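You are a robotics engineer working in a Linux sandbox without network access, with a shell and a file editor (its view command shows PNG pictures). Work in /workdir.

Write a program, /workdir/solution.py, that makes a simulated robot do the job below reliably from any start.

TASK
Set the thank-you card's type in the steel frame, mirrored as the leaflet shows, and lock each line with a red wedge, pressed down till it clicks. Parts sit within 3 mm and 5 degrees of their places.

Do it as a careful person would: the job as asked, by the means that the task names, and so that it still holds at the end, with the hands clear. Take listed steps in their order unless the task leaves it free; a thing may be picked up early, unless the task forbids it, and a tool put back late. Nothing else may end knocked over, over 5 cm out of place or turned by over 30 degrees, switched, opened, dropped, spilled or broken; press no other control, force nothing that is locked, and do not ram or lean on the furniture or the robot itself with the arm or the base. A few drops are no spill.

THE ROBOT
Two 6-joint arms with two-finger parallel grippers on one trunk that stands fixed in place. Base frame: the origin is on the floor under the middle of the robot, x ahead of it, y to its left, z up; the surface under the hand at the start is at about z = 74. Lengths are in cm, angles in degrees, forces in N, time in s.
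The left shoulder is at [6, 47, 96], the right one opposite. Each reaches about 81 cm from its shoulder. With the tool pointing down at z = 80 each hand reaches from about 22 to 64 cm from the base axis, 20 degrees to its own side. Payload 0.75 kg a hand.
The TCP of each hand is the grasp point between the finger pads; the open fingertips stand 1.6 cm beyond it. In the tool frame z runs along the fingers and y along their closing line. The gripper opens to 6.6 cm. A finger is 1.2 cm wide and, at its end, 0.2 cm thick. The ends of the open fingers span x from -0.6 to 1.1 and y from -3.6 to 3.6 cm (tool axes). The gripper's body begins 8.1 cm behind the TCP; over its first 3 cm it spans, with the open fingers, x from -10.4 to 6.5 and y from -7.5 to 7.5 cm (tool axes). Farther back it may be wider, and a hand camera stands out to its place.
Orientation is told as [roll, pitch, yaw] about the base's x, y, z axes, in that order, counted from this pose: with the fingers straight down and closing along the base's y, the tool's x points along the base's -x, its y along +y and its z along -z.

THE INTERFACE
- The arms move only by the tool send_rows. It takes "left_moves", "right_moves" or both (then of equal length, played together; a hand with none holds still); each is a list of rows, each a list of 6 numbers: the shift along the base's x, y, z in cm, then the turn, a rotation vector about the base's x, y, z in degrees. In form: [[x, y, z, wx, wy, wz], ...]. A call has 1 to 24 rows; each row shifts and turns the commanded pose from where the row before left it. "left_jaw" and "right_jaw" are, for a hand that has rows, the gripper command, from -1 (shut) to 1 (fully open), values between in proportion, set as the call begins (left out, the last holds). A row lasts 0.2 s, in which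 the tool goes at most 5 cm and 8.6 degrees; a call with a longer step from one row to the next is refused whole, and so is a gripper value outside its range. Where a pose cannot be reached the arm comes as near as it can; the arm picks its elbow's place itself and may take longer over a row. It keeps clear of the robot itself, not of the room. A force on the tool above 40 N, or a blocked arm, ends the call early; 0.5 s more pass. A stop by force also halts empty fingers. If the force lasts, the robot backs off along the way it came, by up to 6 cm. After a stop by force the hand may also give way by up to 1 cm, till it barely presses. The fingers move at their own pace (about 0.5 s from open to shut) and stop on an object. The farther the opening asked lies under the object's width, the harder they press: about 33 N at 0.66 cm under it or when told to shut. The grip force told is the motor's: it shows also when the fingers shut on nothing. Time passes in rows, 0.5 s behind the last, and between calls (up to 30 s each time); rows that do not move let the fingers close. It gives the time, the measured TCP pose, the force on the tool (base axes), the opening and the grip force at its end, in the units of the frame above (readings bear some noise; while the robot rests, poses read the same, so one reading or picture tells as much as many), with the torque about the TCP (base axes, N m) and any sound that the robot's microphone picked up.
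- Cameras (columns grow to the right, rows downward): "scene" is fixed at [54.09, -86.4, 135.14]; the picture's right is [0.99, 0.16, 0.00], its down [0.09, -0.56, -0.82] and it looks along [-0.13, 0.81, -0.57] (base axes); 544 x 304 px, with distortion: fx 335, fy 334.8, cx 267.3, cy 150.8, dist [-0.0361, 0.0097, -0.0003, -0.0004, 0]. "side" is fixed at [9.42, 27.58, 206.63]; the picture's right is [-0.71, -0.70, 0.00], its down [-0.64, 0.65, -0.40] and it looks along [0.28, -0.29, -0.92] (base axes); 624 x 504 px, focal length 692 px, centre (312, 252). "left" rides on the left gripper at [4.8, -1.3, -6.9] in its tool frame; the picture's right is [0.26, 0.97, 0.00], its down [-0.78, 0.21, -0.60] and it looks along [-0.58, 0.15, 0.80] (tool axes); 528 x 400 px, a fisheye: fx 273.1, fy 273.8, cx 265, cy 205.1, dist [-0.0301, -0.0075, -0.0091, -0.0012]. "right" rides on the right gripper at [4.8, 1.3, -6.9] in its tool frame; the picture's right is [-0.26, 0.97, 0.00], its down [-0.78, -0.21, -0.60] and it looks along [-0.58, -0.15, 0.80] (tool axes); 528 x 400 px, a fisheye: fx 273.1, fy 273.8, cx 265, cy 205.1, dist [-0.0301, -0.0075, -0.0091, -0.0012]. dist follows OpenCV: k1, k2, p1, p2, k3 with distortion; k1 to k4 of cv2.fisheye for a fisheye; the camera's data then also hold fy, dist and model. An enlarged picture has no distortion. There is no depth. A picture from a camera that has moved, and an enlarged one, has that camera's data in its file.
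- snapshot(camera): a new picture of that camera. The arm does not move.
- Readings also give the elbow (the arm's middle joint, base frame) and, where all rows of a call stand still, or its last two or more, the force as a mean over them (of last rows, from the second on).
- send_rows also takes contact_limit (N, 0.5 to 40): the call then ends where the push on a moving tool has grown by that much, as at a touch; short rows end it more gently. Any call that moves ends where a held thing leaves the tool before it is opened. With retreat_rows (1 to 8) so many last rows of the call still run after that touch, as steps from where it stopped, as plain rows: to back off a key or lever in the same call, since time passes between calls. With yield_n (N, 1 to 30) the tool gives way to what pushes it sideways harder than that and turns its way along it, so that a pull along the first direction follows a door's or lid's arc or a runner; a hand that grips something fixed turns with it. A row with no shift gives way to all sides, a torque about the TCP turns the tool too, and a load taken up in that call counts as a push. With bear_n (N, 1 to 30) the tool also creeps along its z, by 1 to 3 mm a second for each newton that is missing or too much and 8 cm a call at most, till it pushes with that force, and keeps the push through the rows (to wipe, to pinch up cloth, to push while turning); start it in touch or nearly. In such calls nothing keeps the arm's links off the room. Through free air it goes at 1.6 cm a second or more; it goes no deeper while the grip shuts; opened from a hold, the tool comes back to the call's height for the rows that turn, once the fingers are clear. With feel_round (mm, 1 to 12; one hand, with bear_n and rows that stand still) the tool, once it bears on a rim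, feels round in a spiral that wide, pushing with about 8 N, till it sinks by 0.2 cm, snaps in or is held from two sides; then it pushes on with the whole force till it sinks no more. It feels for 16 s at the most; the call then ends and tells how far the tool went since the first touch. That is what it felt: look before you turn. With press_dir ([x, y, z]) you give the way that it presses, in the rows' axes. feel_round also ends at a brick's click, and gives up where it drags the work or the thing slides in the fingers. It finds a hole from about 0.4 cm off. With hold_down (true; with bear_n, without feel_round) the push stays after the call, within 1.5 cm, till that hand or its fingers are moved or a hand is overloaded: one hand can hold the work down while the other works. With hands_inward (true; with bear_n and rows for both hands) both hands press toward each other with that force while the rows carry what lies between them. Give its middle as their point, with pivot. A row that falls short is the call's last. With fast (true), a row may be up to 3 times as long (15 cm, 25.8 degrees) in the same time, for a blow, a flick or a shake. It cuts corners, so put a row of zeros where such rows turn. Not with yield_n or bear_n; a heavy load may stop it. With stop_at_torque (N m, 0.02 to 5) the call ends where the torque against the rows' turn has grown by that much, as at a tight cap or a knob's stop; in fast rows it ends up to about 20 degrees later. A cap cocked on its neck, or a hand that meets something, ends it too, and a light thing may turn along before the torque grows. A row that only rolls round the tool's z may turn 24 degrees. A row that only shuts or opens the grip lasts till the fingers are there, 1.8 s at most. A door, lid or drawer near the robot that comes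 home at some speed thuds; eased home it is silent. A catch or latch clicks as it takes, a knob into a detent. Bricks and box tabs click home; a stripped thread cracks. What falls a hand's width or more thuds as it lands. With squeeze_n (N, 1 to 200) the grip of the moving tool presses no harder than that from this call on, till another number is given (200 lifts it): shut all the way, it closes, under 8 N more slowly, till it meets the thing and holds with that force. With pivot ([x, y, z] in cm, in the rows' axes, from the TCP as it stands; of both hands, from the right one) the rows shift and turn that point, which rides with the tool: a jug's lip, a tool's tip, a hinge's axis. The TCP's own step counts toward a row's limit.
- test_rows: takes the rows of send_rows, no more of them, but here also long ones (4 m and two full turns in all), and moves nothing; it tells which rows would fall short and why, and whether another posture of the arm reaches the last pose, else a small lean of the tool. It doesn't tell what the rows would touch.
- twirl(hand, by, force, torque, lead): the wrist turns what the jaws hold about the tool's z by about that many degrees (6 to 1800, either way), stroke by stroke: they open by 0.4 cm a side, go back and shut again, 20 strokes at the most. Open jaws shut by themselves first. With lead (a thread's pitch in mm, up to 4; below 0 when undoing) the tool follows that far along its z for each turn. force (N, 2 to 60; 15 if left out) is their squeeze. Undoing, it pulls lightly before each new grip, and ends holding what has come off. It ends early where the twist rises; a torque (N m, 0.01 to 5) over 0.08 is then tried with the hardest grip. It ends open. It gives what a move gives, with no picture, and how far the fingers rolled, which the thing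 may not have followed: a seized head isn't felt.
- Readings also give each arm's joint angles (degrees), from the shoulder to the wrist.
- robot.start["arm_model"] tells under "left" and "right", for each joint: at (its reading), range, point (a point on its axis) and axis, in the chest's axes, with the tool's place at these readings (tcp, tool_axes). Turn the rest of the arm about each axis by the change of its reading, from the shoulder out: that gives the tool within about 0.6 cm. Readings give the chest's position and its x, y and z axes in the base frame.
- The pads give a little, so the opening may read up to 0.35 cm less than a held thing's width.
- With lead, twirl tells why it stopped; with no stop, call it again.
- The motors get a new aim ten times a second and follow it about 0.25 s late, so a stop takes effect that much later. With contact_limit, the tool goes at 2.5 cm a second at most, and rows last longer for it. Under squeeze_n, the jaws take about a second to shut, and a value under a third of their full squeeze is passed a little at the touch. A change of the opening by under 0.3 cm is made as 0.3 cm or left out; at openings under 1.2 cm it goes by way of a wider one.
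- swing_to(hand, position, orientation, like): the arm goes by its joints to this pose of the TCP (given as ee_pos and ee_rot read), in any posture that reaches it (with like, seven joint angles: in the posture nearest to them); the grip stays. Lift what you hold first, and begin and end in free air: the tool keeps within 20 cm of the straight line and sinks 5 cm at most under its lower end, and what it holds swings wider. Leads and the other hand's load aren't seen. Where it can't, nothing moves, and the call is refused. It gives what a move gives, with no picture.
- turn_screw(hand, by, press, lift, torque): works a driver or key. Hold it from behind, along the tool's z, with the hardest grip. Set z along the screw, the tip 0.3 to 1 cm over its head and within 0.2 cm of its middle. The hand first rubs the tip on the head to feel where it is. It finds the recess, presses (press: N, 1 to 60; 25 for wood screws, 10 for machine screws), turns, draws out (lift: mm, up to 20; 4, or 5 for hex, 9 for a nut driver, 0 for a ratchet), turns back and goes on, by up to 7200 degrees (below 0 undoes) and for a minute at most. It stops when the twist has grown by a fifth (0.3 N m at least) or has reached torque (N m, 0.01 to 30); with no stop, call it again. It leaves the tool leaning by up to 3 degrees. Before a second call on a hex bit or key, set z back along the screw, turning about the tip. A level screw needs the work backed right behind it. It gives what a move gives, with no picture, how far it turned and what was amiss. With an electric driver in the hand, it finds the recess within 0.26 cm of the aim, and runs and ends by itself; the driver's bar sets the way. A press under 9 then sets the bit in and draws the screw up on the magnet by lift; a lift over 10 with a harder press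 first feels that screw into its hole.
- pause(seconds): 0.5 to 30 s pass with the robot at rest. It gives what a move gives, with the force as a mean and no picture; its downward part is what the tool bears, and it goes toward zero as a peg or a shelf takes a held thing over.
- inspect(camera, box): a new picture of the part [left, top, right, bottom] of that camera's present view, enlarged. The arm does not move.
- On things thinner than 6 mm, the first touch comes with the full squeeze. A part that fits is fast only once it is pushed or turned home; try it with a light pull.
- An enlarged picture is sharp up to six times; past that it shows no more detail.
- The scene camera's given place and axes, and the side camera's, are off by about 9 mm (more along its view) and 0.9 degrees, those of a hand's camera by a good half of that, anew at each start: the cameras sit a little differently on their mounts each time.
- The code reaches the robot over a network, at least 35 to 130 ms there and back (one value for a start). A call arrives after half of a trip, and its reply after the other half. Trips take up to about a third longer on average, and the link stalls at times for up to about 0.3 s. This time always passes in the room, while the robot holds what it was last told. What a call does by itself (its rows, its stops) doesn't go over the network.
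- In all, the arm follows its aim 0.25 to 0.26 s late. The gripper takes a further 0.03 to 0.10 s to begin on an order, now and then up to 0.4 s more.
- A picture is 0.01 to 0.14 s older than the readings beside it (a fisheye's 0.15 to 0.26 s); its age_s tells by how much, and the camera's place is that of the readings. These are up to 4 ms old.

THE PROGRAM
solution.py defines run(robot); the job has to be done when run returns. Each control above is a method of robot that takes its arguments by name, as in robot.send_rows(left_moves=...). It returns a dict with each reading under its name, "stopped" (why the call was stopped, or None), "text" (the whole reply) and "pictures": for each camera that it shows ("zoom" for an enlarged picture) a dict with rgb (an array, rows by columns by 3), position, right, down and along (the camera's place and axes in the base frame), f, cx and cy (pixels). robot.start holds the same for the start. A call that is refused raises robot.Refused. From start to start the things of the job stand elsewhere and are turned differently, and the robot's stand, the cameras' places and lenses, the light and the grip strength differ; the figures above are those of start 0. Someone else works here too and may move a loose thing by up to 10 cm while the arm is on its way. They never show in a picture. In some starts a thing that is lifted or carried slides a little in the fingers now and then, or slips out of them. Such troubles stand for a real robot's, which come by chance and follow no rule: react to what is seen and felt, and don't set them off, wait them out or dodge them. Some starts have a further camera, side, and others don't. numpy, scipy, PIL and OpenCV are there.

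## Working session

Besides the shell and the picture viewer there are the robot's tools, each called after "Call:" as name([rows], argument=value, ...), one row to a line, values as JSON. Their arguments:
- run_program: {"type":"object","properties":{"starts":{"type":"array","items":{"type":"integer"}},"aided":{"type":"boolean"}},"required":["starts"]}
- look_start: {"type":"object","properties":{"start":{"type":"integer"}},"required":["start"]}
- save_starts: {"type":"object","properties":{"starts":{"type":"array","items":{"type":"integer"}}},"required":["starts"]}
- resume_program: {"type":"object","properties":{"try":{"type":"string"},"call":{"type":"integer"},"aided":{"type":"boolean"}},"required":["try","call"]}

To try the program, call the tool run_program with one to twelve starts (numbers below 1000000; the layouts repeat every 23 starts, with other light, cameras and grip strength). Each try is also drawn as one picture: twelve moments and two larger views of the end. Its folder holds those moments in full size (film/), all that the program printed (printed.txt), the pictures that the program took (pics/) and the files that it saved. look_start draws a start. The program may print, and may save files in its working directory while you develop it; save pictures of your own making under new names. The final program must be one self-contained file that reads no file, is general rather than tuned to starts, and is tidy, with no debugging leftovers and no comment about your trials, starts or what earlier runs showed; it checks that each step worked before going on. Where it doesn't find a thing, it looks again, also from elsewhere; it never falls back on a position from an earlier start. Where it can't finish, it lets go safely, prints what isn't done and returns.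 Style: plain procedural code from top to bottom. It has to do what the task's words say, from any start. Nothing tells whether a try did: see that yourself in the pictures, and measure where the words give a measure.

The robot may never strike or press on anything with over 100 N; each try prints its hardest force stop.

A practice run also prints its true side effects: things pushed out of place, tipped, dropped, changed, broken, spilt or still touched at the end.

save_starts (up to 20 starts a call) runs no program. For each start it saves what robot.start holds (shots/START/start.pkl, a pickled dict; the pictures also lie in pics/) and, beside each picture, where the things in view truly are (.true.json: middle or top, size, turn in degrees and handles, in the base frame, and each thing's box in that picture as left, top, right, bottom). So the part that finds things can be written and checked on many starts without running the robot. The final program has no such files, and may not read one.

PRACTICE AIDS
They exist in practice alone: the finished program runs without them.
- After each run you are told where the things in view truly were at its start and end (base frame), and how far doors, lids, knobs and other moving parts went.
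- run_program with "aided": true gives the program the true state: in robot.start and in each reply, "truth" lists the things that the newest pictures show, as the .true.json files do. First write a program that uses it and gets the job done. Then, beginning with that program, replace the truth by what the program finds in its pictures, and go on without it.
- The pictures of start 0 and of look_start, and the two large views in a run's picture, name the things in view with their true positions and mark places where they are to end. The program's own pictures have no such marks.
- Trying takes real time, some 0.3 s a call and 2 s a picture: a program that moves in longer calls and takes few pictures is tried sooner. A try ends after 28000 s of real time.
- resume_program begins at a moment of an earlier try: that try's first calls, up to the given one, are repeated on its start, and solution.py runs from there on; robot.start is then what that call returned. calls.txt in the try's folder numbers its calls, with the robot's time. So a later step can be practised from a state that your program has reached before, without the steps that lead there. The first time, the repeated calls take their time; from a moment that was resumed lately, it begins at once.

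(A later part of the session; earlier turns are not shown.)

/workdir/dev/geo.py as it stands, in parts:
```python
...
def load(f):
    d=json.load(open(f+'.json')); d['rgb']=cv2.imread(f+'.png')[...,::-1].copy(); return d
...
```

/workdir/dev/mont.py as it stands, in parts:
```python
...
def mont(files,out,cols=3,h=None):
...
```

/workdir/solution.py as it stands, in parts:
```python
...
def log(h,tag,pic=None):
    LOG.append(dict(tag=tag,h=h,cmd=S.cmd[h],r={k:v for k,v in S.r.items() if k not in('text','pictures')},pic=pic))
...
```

```bash
cd /workdir; ls; ls dev runs; wc -l dev/*.py; cat dev/base.py dev/kin.py
```

```text
dev
pics
runs
shots
solution.py
start0
dev:
a1.py
a2.py
a3.py
a4.py
a5.py
a6.py
a7.py
base.py
cal.pkl
fitframe.py
g.pkl
geo.py
kin.py
lay.py
m.png
mont.py
scenes0.png
scenes1.png
tops.pkl
vis.py

runs:
002_start1
003_start0
005_start0
006_start0
007_start0
007_start9
008_start0
008_start5
009_start0
   15 dev/a1.py
   30 dev/a2.py
   40 dev/a3.py
   44 dev/a4.py
   49 dev/a5.py
   24 dev/a6.py
   21 dev/a7.py
   27 dev/base.py
   32 dev/fitframe.py
    6 dev/geo.py
   17 dev/kin.py
   15 dev/lay.py
   15 dev/mont.py
   92 dev/vis.py
  427 total
import numpy as np, time, pickle, json
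from scipy.spatial.transform import Rotation as Rot
R0=np.diag([-1.,1,-1])
def rot_of(r,h): return Rot.from_euler('xyz',r[h+'_ee_rot'],degrees=True).as_matrix()@R0
def pos_of(r,h): return np.array(r[h+'_ee_pos'],float)
def rv(v): return Rot.from_rotvec(np.radians(v)).as_matrix()
def rvof(R): return np.degrees(Rot.from_matrix(R).as_rotvec())
class S: pass
def init(robot):
    S.r=robot.start; S.robot=robot
    S.cmd={h:(pos_of(S.r,h),rot_of(S.r,h)) for h in ('left','right')}
def show(h,tag=''):
    r=S.r;p,R=S.cmd[h]
    print(tag,'t',r['time'],'pos',r[h+'_ee_pos'],'err',np.round(pos_of(r,h)-p,2),np.round(rvof(rot_of(r,h)@R.T),1),'F',r[h+'_contact_force'],'w',r[h+'_gripper_width'],r[h+'_gripper_force'],'q',r[h+'_joint angles'],r['stopped'],list(r.get('pictures',{})))
def go(h,p,R=None,step=3.,astep=7.,hold=0,**kw):
    p0,R0_=S.cmd[h]; p=np.array(p,float)
    if R is None: R=R0_
    w=rvof(R@R0_.T); n=int(max(1,np.ceil(np.linalg.norm(p-p0)/step),np.ceil(np.linalg.norm(w)/astep)))
    rows=[[*map(float,(p-p0)/n),*map(float,w/n)]]*n+[[0.]*6]*hold
    while rows:
        t=time.time()
        S.r=S.robot.send_rows(**{h+'_moves':rows[:24]},**kw); rows=rows[24:]
    S.cmd[h]=(p,R)
    show(h,'go %.1fs'%(time.time()-t))
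    return S.r
def tool(yaw,pitch=0,roll=0):
    return rv([0,0,yaw])@rv([roll,0,0])@rv([0,-pitch,0])@R0
SH={'left':np.array([6,47,96.]),'right':np.array([6,-47,96.])}
SG={'left':np.array([-1,1,1,-1,1,-1.]),'right':np.ones(6)}
L1,L2,L3,DL=30.594,30.0,20.0,11.31
def Rz(a): a=np.radians(a);c,s=np.cos(a),np.sin(a);return np.array([[c,-s,0],[s,c,0],[0,0,1]])
def Ry(a): a=np.radians(a);c,s=np.cos(a),np.sin(a);return np.array([[c,0,s],[0,1,0],[-s,0,c]])
def fk(h,q):
    A=Rz(q[0]);e=SH[h]+L1*(A@Ry(q[1]+DL))[:,2];B=A@Ry(q[1]+q[2]);w=e+L2*B[:,2]
    R=B@Rz(q[3])@Ry(q[4])@Rz(q[5]);return w+L3*R[:,2],R
def ik(h,p,R):
    w=np.array(p)-L3*R[:,2]-SH[h];d=np.linalg.norm(w)
    if d>L1+L2-.01: return None
    q1=np.degrees(np.arctan2(w[1],w[0]));el=np.degrees(np.arccos(w[2]/d))
    a=np.degrees(np.arccos((L1**2+d*d-L2**2)/(2*L1*d)));b=np.degrees(np.arccos((L2**2+d*d-L1**2)/(2*L2*d)))
    q2=el-a-DL;q3=el+b-q2
    M=(Rz(q1)@Ry(q2+q3)).T@R
    return np.array([q1,q2,q3,*np.degrees([np.arctan2(M[1,2],M[0,2]),np.arccos(M[2,2]),np.arctan2(M[2,1],-M[2,0])])])
def qread(r,h): return np.delete(r[h+'_joint angles'],2)*SG[h]
```

```bash
cd /workdir; cat dev/vis.py dev/geo.py dev/mont.py dev/lay.py
```

```text
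import numpy as np, cv2
from scipy.spatial.transform import Rotation as Rot
def rv(v): return Rot.from_rotvec(np.radians(v)).as_matrix()
def rvof(R): return np.degrees(Rot.from_matrix(R).as_rotvec())
def pose(p=(0,0,0),R=None):
    T=np.eye(4);T[:3,3]=p
    if R is not None: T[:3,:3]=R
    return T
def ap(T,P): return np.asarray(P)@T[:3,:3].T+T[:3,3]
inv=np.linalg.inv
def campose(d): return pose(d['position'],Rot.from_matrix(np.array([d['right'],d['down'],d['along']]).T).as_matrix())
def project(d,P):
    r=np.hypot(P[...,0],P[...,1])+1e-9
    if d.get('model')=='fisheye':
        t=np.arctan2(r,P[...,2]);k=d['dist'];t2=t*t
        s=t*(1+t2*(k[0]+t2*(k[1]+t2*(k[2]+t2*k[3]))))/r
    else: s=1/np.maximum(P[...,2],1e-3)
    return np.stack([d['f']*s*P[...,0]+d['cx']+OFF,d.get('fy',d['f'])*s*P[...,1]+d['cy']+OFF],-1)
OFF=0
MIX=np.array([[1,-.6,-.4],[-.5,-.5,0],[0,-1.5,.7]],np.float32)
def feats(d):
    if 'F' not in d: d['F']=cv2.GaussianBlur(d['rgb'].astype(np.float32)@MIX.T,(0,0),.7)
    return d['F']
def prism(out,z0,z1,ch,step,corners=True):
    """rows: point, tangent, normal a, normal b, channel; outline runs with the solid on its left"""
    out=np.array(out,float);rows=[]
    D=np.roll(out,-1,0)-out;Ln=np.linalg.norm(D,axis=1);D/=Ln[:,None];N=np.c_[D[:,1],-D[:,0]]
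    for a,d,l,n,d0,n0 in zip(out,D,Ln,N,np.roll(D,1,0),np.roll(N,1,0)):
        k=max(1,round(l/step))
        for s in (np.arange(k)+.5)/k*l:
            for z,u in((z0,-1),(z1,1)): rows.append([*(a+s*d),z,*d,0,*n,0,0,0,u,ch])
        if corners and d0[0]*d[1]-d0[1]*d[0]>.1:
            k=max(1,round((z1-z0)/step))
            for z in z0+(np.arange(k)+.5)/k*(z1-z0): rows.append([*a,z,0,0,1,*n,0,*n0,0,ch])
    return np.array(rows)
def rect(x0,x1,y0,y1): return [(x0,y0),(x1,y0),(x1,y1),(x0,y1)]
def frame_model(L=20,D=12.8,e=1.6,s=3.8,m=2.0,zf=.4,H=1.6):
    E=[prism(rect(-L/2,L/2,-D/2,D/2),zf,H,2,.5)]
    for a,b in((m/2,m/2+s),(-m/2-s,-m/2)): E.append(prism(rect(-L/2+e,L/2-e,a,b)[::-1],zf,H,2,.5))
    B=[(-L/2,L/2,a,b,0,H) for a,b in((-D/2,-m/2-s),(-m/2,m/2),(m/2+s,D/2))]+[(a,b,-D/2,D/2,0,H) for a,b in((-L/2,-L/2+e),(L/2-e,L/2))]
    return np.vstack(E),np.array(B).reshape(-1,3,2)
def hidden(P,T,boxes,shrink=.04):
    """P in camera frame; T box frame in camera"""
    Ti=inv(T);o=Ti[:3,3];d=ap(Ti,P)-o;d=np.where(np.abs(d)<1e-9,1e-9,d)
    a=(boxes[:,None,:,0]+shrink-o)/d;b=(boxes[:,None,:,1]-shrink-o)/d
    t0=np.minimum(a,b).max(2);t1=np.maximum(a,b).min(2)
    return ((t0<t1)&(t0<1)&(t1>0)).any(0)
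def outline(d,E,T,occ=(),mask=None):
    R=T[:3,:3];P=ap(T,E[:,:3]);Na=E[:,6:9]@R.T;Nb=E[:,9:12]@R.T
    k=((Na*P).sum(1)<0)!=((Nb*P).sum(1)<0)
    uv=project(d,P);H,W=d['rgb'].shape[:2]
    k&=(uv[:,0]>3)&(uv[:,0]<W-4)&(uv[:,1]>3)&(uv[:,1]<H-4)&(P[:,2]>1)
    idx=np.flatnonzero(k)
    for To,B in occ: idx=idx[~hidden(P[idx],To,B)]
    if mask is not None: idx=idx[~mask[uv[idx,1].astype(int),uv[idx,0].astype(int)]]
    P=P[idx];uv=uv[idx]
    J=np.stack([(project(d,P+e*1e-3)-uv)*1e3 for e in np.eye(3)],-1)
    t=np.einsum('nij,nj->ni',J,E[idx,3:6]@R.T);n=np.c_[t[:,1],-t[:,0]];n/=np.linalg.norm(n,axis=1)[:,None]+1e-9
    g=np.einsum('ni,nij->nj',n,J);sg=np.sign((g*(Na+Nb)[idx]).sum(1))[:,None]
    return idx,P,uv,n*sg,g*sg
def find(d,uv,n,ch,reach):
    s=np.arange(-reach-1.5,reach+1.51,.5,dtype=np.float32)
    t=np.c_[-n[:,1],n[:,0]];prof=0
    for o in(-1,0,1):
        xy=(uv+o*t)[:,None]+s[:,None]*n[:,None];xy=xy.astype(np.float32)
        prof=prof+cv2.remap(feats(d),xy[...,0],xy[...,1],cv2.INTER_LINEAR,borderMode=cv2.BORDER_REPLICATE)[np.arange(len(uv)),:,ch]/3
    G=prof[:,:-4]-prof[:,4:];s=s[2:-2]
    i=np.argmax(G[:,1:-1]*(1-.4*(s[1:-1]/reach)**2),1)+1;r=np.arange(len(uv))
    for _ in range(2): i=np.clip(i+(G[r,i+1]>G[r,i])-(G[r,i-1]>G[r,i])*(G[r,i+1]<=G[r,i]),1,len(s)-2)
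    a,b,c=G[r,i-1],G[r,i],G[r,i+1]
    ok=(b>=a)&(b>=c)
    return s[i]+np.clip(.25*(a-c)/np.minimum(a-2*b+c,-1e-6),-.5,.5),b*ok
def twist(x,c): R=Rot.from_rotvec(x[:3]).as_matrix();return pose(c-R@c+x[3:],R)
def fit(d,E,T,boxes=None,mask=None,reaches=(12,8,6,4,3,2,2,2),sig=(.1,2.)):
    for reach in reaches:
        idx,P,uv,n,g=outline(d,E,T,[(T,boxes)] if boxes is not None else (),mask)
        if len(idx)<10: return T,0,None
        off,st=find(d,uv,n,E[idx,12].astype(int),reach)
        c=P.mean(0);A=np.c_[np.cross(P-c,g),g];x=np.zeros(6);w0=np.clip(st/20,0,1)*(st>5)
        for it in range(4):
            r=off-A@x;w=w0/(1+(r/(reach*(.5 if it==0 else .25)))**2)**2
            x=np.linalg.solve(A.T@(A*w[:,None])+np.diag(np.repeat(1/np.array(sig)**2,3)),A.T@(w*off))
        T=twist(x,c)@T
    r=off-A@x
    return T,np.mean((np.abs(r)<1)&(st>5)),(idx,uv,n,off,st,r,w)
def draw(d,E,T,boxes=None,mask=None,z=2,im=None):
    if im is None: im=cv2.resize(d['rgb'][...,::-1],None,fx=z,fy=z,interpolation=cv2.INTER_CUBIC)
    idx,P,uv,n,g=outline(d,E,T,[(T,boxes)] if boxes is not None else (),mask)
    if len(idx):
        off,st=find(d,uv,n,E[idx,12].astype(int),2)
        for u,o,s in zip(uv,off,st): cv2.circle(im,tuple(np.round(((u+.5)*z-.5)*8).astype(int)),8,(0,255,255) if abs(o)<1 and s>5 else (255,0,255),-1,cv2.LINE_AA,3)
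    return im
import numpy as np, json, cv2
from scipy.optimize import least_squares
from scipy.spatial.transform import Rotation as Rot
def load(f):
    d=json.load(open(f+'.json')); d['rgb']=cv2.imread(f+'.png')[...,::-1].copy(); return d
def camT(d): return np.array([d['right'],d['down'],d['along']]).T, np.array(d['position'])
import sys,cv2,numpy as np
def mont(files,out,cols=3,h=None):
    ims=[cv2.imread(f) if isinstance(f,str) else f for f in files]
    if h: ims=[cv2.resize(i,(int(i.shape[1]*h/i.shape[0]),h),interpolation=cv2.INTER_AREA if h<i.shape[0] else cv2.INTER_CUBIC) for i in ims]
    H=max(i.shape[0] for i in ims);W=max(i.shape[1] for i in ims)
    cols=min(cols,len(ims))
    rows=(len(ims)+cols-1)//cols
    o=np.zeros((H*rows,W*cols,3),np.uint8)
    for k,i in enumerate(ims):
        y,x=k//cols*H,k%cols*W
        o[y:y+i.shape[0],x:x+i.shape[1]]=i
        if isinstance(files[k],str): cv2.putText(o,files[k].split('/')[-1][:-4],(x+3,y+14),0,.45,(0,255,255),1)
    cv2.imwrite(out,o)
if __name__=='__main__':
    mont(sys.argv[3:],'/workdir/dev/m.png',int(sys.argv[1]),int(sys.argv[2]))
import json,glob,pickle,numpy as np,cv2
ims=[];ims2=[]
for s in range(23):
    T={}
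    for f in glob.glob(f'shots/{s}/pics/*.true.json'):
        for t in json.load(open(f))['things']:
            T[(t['name'],tuple(t['centre']))]=t
    st=pickle.load(open(f'shots/{s}/start.pkl','rb'))
    print(s,list(st['pictures']),st['left_ee_pos'],st['right_ee_pos'], st['pictures']['scene']['position'], st['pictures']['scene']['f'],st['pictures']['scene']['rgb'].shape,st['pictures']['left']['f'],st['pictures']['left']['rgb'].shape, st['arm_model']['left']['point'][1])
    print('   ',' | '.join(f"{t['name'].replace('letter ','').replace(' block','').replace('locking ','').replace('printing ','')} {t['centre'][0]:.0f},{t['centre'][1]:.0f},{t['yaw']:.0f}"+(f" tilt{t['tilt']}" if t['tilt'] else '') for t in sorted(T.values(),key=lambda t:t['name'])), set(tuple(t['foot_top_z']) for t in T.values()))
    ims.append(cv2.resize(st['pictures']['scene']['rgb'],(544,304)))
    if 'side' in st['pictures']: ims2.append(cv2.resize(st['pictures']['side']['rgb'],(520,420)))
ims.append(ims[0]*0)
for k in range(2):
    cv2.imwrite(f'dev/scenes{k}.png',np.vstack([np.hstack(ims[12*k+3*i:12*k+3*i+3]) for i in range(4)])[...,::-1])
```

View /workdir/start0/pics/000_scene.png

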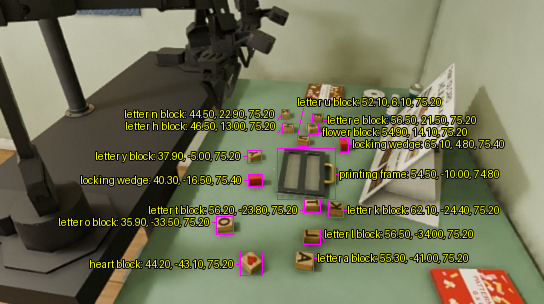

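```bash
cd /workdir; python3 -c "
import pickle,cv2,sys
sys.path.insert(0,'dev')
from mont import mont
L=pickle.load(open('runs/009_start0/log.pkl','rb'))
print([(l['tag'],l['h'],None if l['pic'] is None else l['pic']['rgb'].shape) for l in L])
mont([l['pic']['rgb'][...,::-1].copy() for l in L if l['tag'] in('finger','jaw','jawz')],'dev/m.png',4,400)
"; python3 dev/lay.py | cut -c1-420
```

```text
[('finger', 'right', (307, 544, 3)), ('finger', 'right', (307, 544, 3)), ('finger', 'right', (307, 544, 3)), ('finger', 'right', (307, 544, 3)), ('settle', 'right', (528, 528, 3)), ('settle', 'right', (528, 528, 3)), ('settle', 'right', (528, 528, 3)), ('settle', 'right', (528, 528, 3)), ('settle', 'right', (528, 528, 3)), ('settle', 'right', (528, 528, 3)), ('settle', 'right', (528, 528, 3)), ('settle', 'right', (528, 528, 3)), ('settle', 'right', (528, 528, 3)), ('settle', 'right', (528, 528, 3)), ('settle', 'right', (528, 528, 3)), ('settle', 'right', (528, 528, 3)), ('settle', 'right', (528, 528, 3)), ('settle', 'right', (528, 528, 3)), ('settle', 'right', (528, 528, 3)), ('settle', 'right', (528, 528, 3)), ('settle', 'right', (528, 528, 3)), ('settle', 'right', (528, 528, 3)), ('jaw', 'right', (400, 528, 3)), ('jawz', 'right', (528, 528, 3)), ('jaw', 'right', (400, 528, 3)), ('jawz', 'right', (528, 528, 3)), ('jaw', 'right', (400, 528, 3)), ('jawz', 'right', (528, 528, 3)), ('jaw', 'right', (400, 528, 3)), ('jawz', 'right', (528, 528, 3)), ('box', 'right', (528, 528, 3)), ('box', 'right', (528, 528, 3)), ('box', 'right', (528, 528, 3)), ('box', 'right', (528, 528, 3))]
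0 ['scene', 'right', 'left', 'side'] [34.87, 5.34, 102.12] [34.96, -22.84, 103.31] [ 54.09 -86.4  135.14] 335.0 (304, 544, 3) 273.1 (400, 528, 3) [6.0, 47.0, 0.0]
    flower 55,14,-161 | heart 44,-43,-130 | a 55,-41,-93 | e 56,22,82 | h 46,13,88 | k 62,-24,-93 | l 56,-34,-85 | n 44,23,6 | o 36,-34,-69 | t 56,-24,-81 | u 52,6,-94 | y 38,-5,125 | wedge 40,-16,-75 | wedge 65,5,8 | frame 54,-10,-90 {(74.0, 76.8), (74.0, 76.3), (74.0, 75.6)}
1 ['scene', 'right', 'left', 'side'] [34.73, 6.13, 98.9] [36.5, -20.23, 101.25] [ 33.65 -77.76 135.27] 346.2 (304, 544, 3) 273.1 (400, 528, 3) [6.0, 47.0, 0.0]
    flower 68,19,-137 | heart 61,-34,-94 | a 48,-36,-102 | e 62,26,82 | h 42,20,96 | k 69,-26,-71 | l 62,-29,-85 | n 50,19,32 | o 49,-23,-101 | t 61,-24,-89 | u 48,11,-127 | y 45,4,91 | wedge 47,-14,-83 | wedge 70,12,-20 | frame 60,-5,-90 {(74.0, 76.8), (74.0, 76.3), (74.0, 75.6)}
2 ['scene', 'right', 'left', 'side'] [27.79, 8.13, 106.24] [44.17, -26.81, 97.7] [ 45.64  57.66 147.01] 315.5 (304, 544, 3) 273.1 (400, 528, 3) [6.0, 47.0, 0.0]
    flower 63,11,-143 | heart 46,-30,-81 | ink case 52,-60,-82 | ink case 64,-58,-102 | a 61,-40,-95 | h 56,18,78 | k 64,-20,-100 | l 56,-29,-85 | n 47,26,-27 | o 38,-30,-98 | t 54,-20,-110 | u 48,13,-64 | y 38,4,126 | wedge 41,-23,-101 | wedge 62,18,26 | frame 54,-5,-90 {(74.0, 76.8), (74.0, 76.3), (74.0, 75.9), (74.0, 75.6)}
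3 ['scene', 'right', 'left', 'side'] [27.71, 8.55, 105.28] [37.45, -18.29, 99.21] [ 35.64  60.92 136.54] 380.1 (304, 544, 3) 273.1 (400, 528, 3) [6.0, 47.0, 0.0]
    flower 60,20,153 | heart 48,-28,-107 | a 66,-37,-92 | h 40,8,63 | k 64,-18,-102 | l 56,-29,-85 | n 52,18,-5 | o 42,-22,-108 | t 57,-20,-59 | u 60,13,-112 | y 47,12,100 | wedge 48,-20,-94 | wedge 66,14,-10 | frame 54,-5,-90 {(74.0, 76.8), (74.0, 76.3), (74.0, 75.6)}
4 ['scene', 'right', 'left', 'side'] [33.67, 10.75, 102.14] [36.45, -26.11, 99.99] [ 45.24  60.79 143.81] 337.1 (304, 544, 3) 273.1 (400, 528, 3) [6.0, 47.0, 0.0]
    flower 44,10,180 | heart 60,-39,-112 | ink case 52,-60,-82 | a 67,-28,-113 | e 56,26,82 | h 43,18,60 | k 68,-17,-118 | l 56,-29,-85 | n 56,20,-18 | o 49,-25,-53 | t 56,-23,-82 | u 56,13,-96 | y 42,2,74 | wedge 42,-23,-105 | wedge 62,16,-16 | frame 54,-5,-90 {(74.0, 76.8), (74.0, 76.3), (74.0, 75.9), (74.0, 75.6)}
5 ['scene', 'right', 'left', 'side'] [33.47, 11.25, 100.19] [31.01, -16.87, 106.35] [ 86.17  29.02 163.5 ] 282.7 (304, 544, 3) 273.1 (400, 528, 3) [6.0, 47.0, 0.0]
    flower 56,20,-151 | heart 43,-40,-135 | a 61,-40,-66 | e 56,26,82 | h 47,20,76 | k 67,-17,-112 | l 56,-29,-85 | n 49,27,-16 | o 38,-25,-118 | t 58,-21,-113 | u 57,9,-93 | y 43,11,104 | wedge 48,-20,-106 | wedge 66,9,17 | frame 54,-5,-90 {(74.0, 76.8), (74.0, 76.3), (74.0, 75.6)}
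6 ['scene', 'right', 'left', 'side'] [33.88, 10.0, 101.14] [35.61, -21.89, 106.88] [ 32.15  61.16 136.24] 356.0 (304, 544, 3) 273.1 (400, 528, 3) [6.0, 47.0, 0.0]
    flower 62,22,-173 | heart 53,-38,-69 | a 60,-37,-66 | e 56,26,82 | h 40,14,123 | k 62,-26,-89 | l 56,-29,-85 | n 54,17,11 | o 41,-28,-63 | t 52,-23,-55 | u 58,10,-87 | y 47,14,104 | wedge 39,-17,-71 | wedge 67,13,-1 | frame 54,-5,-90 {(74.0, 76.8), (74.0, 76.3), (74.0, 75.6)}
7 ['scene', 'right', 'left', 'side'] [32.54, 13.93, 100.67] [37.87, -17.35, 96.93] [5.000e-02 6.327e+01 1.809e+02] 399.9 (304, 544, 3) 273.1 (400, 528, 3) [6.0, 47.0, 0.0]
    flower 57,19,169 | heart 36,-32,-82 | a 61,-38,-66 | e 56,26,82 | h 43,6,87 | k 62,-25,-81 | l 56,-29,-85 | n 50,24,36 | o 50,-25,-91 | t 44,-22,-111 | u 57,13,-110 | y 47,15,109 | wedge 38,-14,-62 | wedge 63,15,-11 | frame 54,-5,-90 {(74.0, 76.8), (74.0, 76.3), (74.0, 75.6)}
8 ['scene', 'right', 'left', 'side'] [34.78, 6.05, 101.11] [38.42, -26.68, 97.1] [ 28.85  60.81 137.68] 377.4 (304, 544, 3) 273.1 (400, 528, 3) [6.0, 47.0, 0.0]
    flower 63,18,-169 | heart 45,-24,-87 | ink case 52,-60,-82 | a 58,-34,-84 | e 56,26,82 | h 37,8,79 | k 65,-19,-61 | l 56,-29,-85 | n 45,20,-26 | o 38,-17,-79 | t 55,-22,-119 | u 51,16,-61 | y 36,-1,121 | wedge 49,-18,-88 | wedge 68,8,7 | frame 54,-5,-90 {(74.0, 76.8), (74.0, 76.3), (74.0, 75.9), (74.0, 75.6)}
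9 ['scene', 'right', 'left', 'side'] [34.39, 7.98, 98.99] [30.83, -17.34, 105.14] [ 44.11  56.11 156.66] 304.9 (304, 544, 3) 273.1 (400, 528, 3) [6.0, 47.0, 0.0]
    flower 55,16,-159 | heart 52,-42,-90 | a 62,-42,-73 | e 56,22,82 | h 37,10,88 | k 62,-28,-63 | l 56,-34,-85 | n 47,25,12 | o 43,-36,-52 | t 49,-30,-74 | u 51,8,-75 | y 45,8,85 | wedge 48,-25,-84 | wedge 62,10,-9 | frame 54,-10,-90 {(74.0, 76.8), (74.0, 76.3), (74.0, 75.6)}
10 ['scene', 'right', 'left', 'side'] [33.99, 9.59, 98.6] [34.96, -22.81, 105.72] [ 74.58 -51.95 155.89] 295.2 (304, 544, 3) 273.1 (400, 528, 3) [6.0, 47.0, 0.0]
    flower 55,20,-151 | heart 45,-29,-107 | a 56,-40,-132 | e 56,26,82 | h 39,12,50 | k 63,-22,-100 | l 56,-29,-85 | n 48,21,-8 | o 43,-19,-88 | t 56,-19,-87 | u 58,11,-74 | y 50,11,89 | wedge 39,-11,-115 | wedge 67,11,3 | frame 54,-5,-90 {(74.0, 76.8), (74.0, 76.3), (74.0, 75.6)}
11 ['scene', 'right', 'left', 'side'] [28.59, 4.17, 105.02] [41.96, -32.81, 100.91] [ 45.84  49.37 158.03] 319.2 (304, 544, 3) 273.1 (400, 528, 3) [6.0, 47.0, 0.0]
    flower 63,22,163 | heart 50,-36,-79 | ink case 52,-60,-82 | ink case 64,-58,-102 | a 66,-39,-110 | h 57,18,83 | k 62,-23,-86 | l 56,-29,-85 | n 42,13,-23 | o 47,-27,-109 | t 55,-19,-64 | u 53,13,-105 | y 38,5,56 | wedge 44,-21,-89 | wedge 62,16,21 | frame 54,-5,-90 {(74.0, 76.8), (74.0, 76.3), (74.0, 75.6), (74.0, 75.9)}
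12 ['scene', 'right', 'left', 'side'] [34.13, 8.81, 98.15] [31.85, -15.26, 101.19] [ 40.94  65.94 138.02] 381.9 (304, 544, 3) 273.1 (400, 528, 3) [6.0, 47.0, 0.0]
    flower 60,16,-176 | heart 44,-33,-113 | a 69,-39,-106 | e 62,26,82 | h 42,9,100 | k 69,-18,-93 | l 62,-29,-85 | n 46,20,2 | o 50,-31,-98 | t 57,-22,-89 | u 57,9,-77 | y 48,14,90 | wedge 44,-19,-121 | wedge 67,13,26 | frame 60,-5,-90 {(74.0, 76.8), (74.0, 76.3), (74.0, 75.6)}
13 ['scene', 'right', 'left', 'side'] [32.74, 13.44, 99.91] [31.05, -16.93, 107.68] [ 24.58 -75.58 133.14] 388.0 (304, 544, 3) 273.1 (400, 528, 3) [6.0, 47.0, 0.0]
    flower 57,18,-161 | heart 38,-24,-99 | a 69,-30,-60 | e 56,26,82 | h 42,19,67 | k 62,-25,-83 | l 56,-29,-85 | n 49,28,6 | o 44,-26,-110 | t 69,-15,-115 | u 53,11,-123 | y 36,-1,83 | wedge 44,-19,-102 | wedge 64,13,-34 | frame 54,-5,-90 {(74.0, 76.8), (74.0, 76.3), (74.0, 75.6)}
14 ['scene', 'right', 'left', 'side'] [34.38, 7.97, 98.12] [36.08, -20.94, 98.22] [ 30.05  60.1  153.42] 299.1 (304, 544, 3) 273.1 (400, 528, 3) [6.0, 47.0, 0.0]
    flower 63,18,-179 | heart 58,-39,-85 | a 66,-31,-123 | e 56,26,82 | h 48,17,59 | k 70,-15,-113 | l 56,-29,-85 | n 50,31,34 | o 44,-27,-108 | t 60,-21,-72 | u 51,11,-121 | y 43,10,120 | wedge 51,-20,-94 | wedge 67,6,2 | frame 54,-5,-90 {(74.0, 76.8), (74.0, 76.3), (74.0, 75.6)}
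15 ['scene', 'right', 'left', 'side'] [35.1, 4.22, 102.88] [38.35, -30.75, 103.9] [ 52.8  -81.48 150.31] 302.7 (304, 544, 3) 273.1 (400, 528, 3) [6.0, 47.0, 0.0]
    flower 62,8,166 | heart 44,-34,-63 | a 56,-50,-118 | e 56,16,82 | h 36,-1,86 | k 63,-32,-82 | l 56,-39,-85 | n 38,11,32 | o 44,-41,-77 | t 54,-32,-51 | u 53,2,-104 | y 45,-0,98 | wedge 38,-20,-73 | wedge 63,1,-6 | frame 54,-15,-90 {(74.0, 76.8), (74.0, 76.3), (74.0, 75.6)}
16 ['scene', 'right', 'left', 'side'] [35.04, 4.03, 100.72] [34.49, -23.6, 107.55] [ 33.34  56.91 142.08] 320.8 (304, 544, 3) 273.1 (400, 528, 3) [6.0, 47.0, 0.0]
    flower 62,15,173 | heart 55,-46,-103 | a 62,-37,-106 | e 56,22,82 | h 37,8,81 | k 66,-17,-88 | l 56,-34,-85 | n 42,18,-3 | o 38,-21,-65 | t 62,-26,-107 | u 52,10,-131 | y 39,-2,57 | wedge 47,-25,-84 | wedge 62,9,-22 | frame 54,-10,-90 {(74.0, 76.8), (74.0, 76.3), (74.0, 75.6)}
17 ['scene', 'right', 'left', 'side'] [34.1, 9.27, 102.67] [31.76, -15.46, 105.11] [ 33.37  64.27 149.41] 347.6 (304, 544, 3) 273.1 (400, 528, 3) [6.0, 47.0, 0.0]
    flower 60,20,175 | heart 50,-32,-101 | a 74,-31,-107 | e 62,26,82 | h 46,17,79 | k 68,-19,-83 | l 62,-29,-85 | n 56,30,-17 | o 45,-23,-59 | t 60,-23,-77 | u 58,11,-63 | y 43,2,97 | wedge 43,-13,-114 | wedge 71,15,-31 | frame 60,-5,-90 {(74.0, 76.8), (74.0, 76.3), (74.0, 75.6)}
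18 ['scene', 'right', 'left', 'side'] [34.57, 7.2, 98.78] [30.29, -18.23, 107.25] [ 38.63 -75.81 144.7 ] 370.0 (304, 544, 3) 273.1 (400, 528, 3) [6.0, 47.0, 0.0]
    flower 55,19,175 | heart 47,-33,-131 | a 58,-38,-128 | e 56,26,82 | h 62,21,49 | k 66,-12,-77 | l 56,-29,-85 | n 39,15,-31 | o 41,-26,-83 | t 63,-20,-124 | u 47,12,-105 | y 42,-0,70 | wedge 44,-21,-79 | wedge 65,15,-3 | frame 54,-5,-90 {(74.0, 76.8), (74.0, 76.3), (74.0, 75.6)}
19 ['scene', 'right', 'left', 'side'] [33.35, 11.67, 103.19] [46.82, -31.0, 98.25] [ 23.36  61.49 135.44] 380.1 (304, 544, 3) 273.1 (400, 528, 3) [6.0, 47.0, 0.0]
    flower 56,18,-159 | heart 60,-38,-95 | ink case 52,-60,-82 | a 64,-32,-62 | e 56,26,82 | h 39,10,66 | k 63,-24,-58 | l 56,-29,-85 | n 47,21,20 | o 42,-30,-63 | t 57,-22,-104 | u 49,14,-53 | y 42,0,65 | wedge 46,-20,-88 | wedge 67,14,-9 | frame 54,-5,-90 {(74.0, 76.8), (74.0, 76.3), (74.0, 75.9), (74.0, 75.6)}
20 ['scene', 'right', 'left', 'side'] [33.98, 9.68, 103.85] [40.22, -24.17, 98.63] [ 79.11  31.31 157.69] 279.7 (304, 544, 3) 273.1 (400, 528, 3) [6.0, 47.0, 0.0]
    flower 62,16,-163 | heart 37,-40,-133 | a 70,-37,-88 | e 56,22,82 | h 41,16,65 | k 66,-18,-84 | l 56,-34,-85 | n 50,16,-20 | o 49,-32,-87 | t 49,-26,-101 | u 57,10,-89 | y 47,8,90 | wedge 40,-17,-100 | wedge 66,9,26 | frame 54,-10,-90 {(74.0, 76.8), (74.0, 76.3), (74.0, 75.6)}
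21 ['scene', 'right', 'left', 'side'] [35.05, 3.79, 99.57] [32.61, -30.13, 100.5] [ 43.01  44.5  161.64] 383.4 (304, 544, 3) 273.1 (400, 528, 3) [6.0, 47.0, 0.0]
    flower 65,13,-175 | heart 38,-40,-99 | a 57,-45,-106 | e 56,22,82 | h 42,4,104 | k 65,-26,-91 | l 56,-34,-85 | n 39,14,-32 | o 38,-34,-100 | t 56,-26,-97 | u 58,10,-110 | y 43,-4,102 | wedge 38,-22,-78 | wedge 65,4,28 | frame 54,-10,-90 {(74.0, 76.8), (74.0, 76.3), (74.0, 75.6)}
22 ['scene', 'right', 'left', 'side'] [38.81, 15.18, 94.79] [36.16, -20.74, 104.58] [ 22.72  59.25 186.93] 399.9 (304, 544, 3) 273.1 (400, 528, 3) [6.0, 47.0, 0.0]
    flower 58,21,-159 | heart 46,-24,-90 | a 62,-37,-65 | e 56,26,82 | h 38,6,113 | k 63,-27,-52 | l 56,-29,-85 | n 39,14,-29 | o 40,-23,-80 | t 54,-19,-97 | u 56,10,-88 | y 50,11,93 | wedge 37,-18,-103 | wedge 63,13,15 | paper pad 59,49,-95 | frame 54,-5,-90 {(74.0, 76.8), (74.0, 76.3), (74.0, 75.2), (74.0, 75.6)}
```

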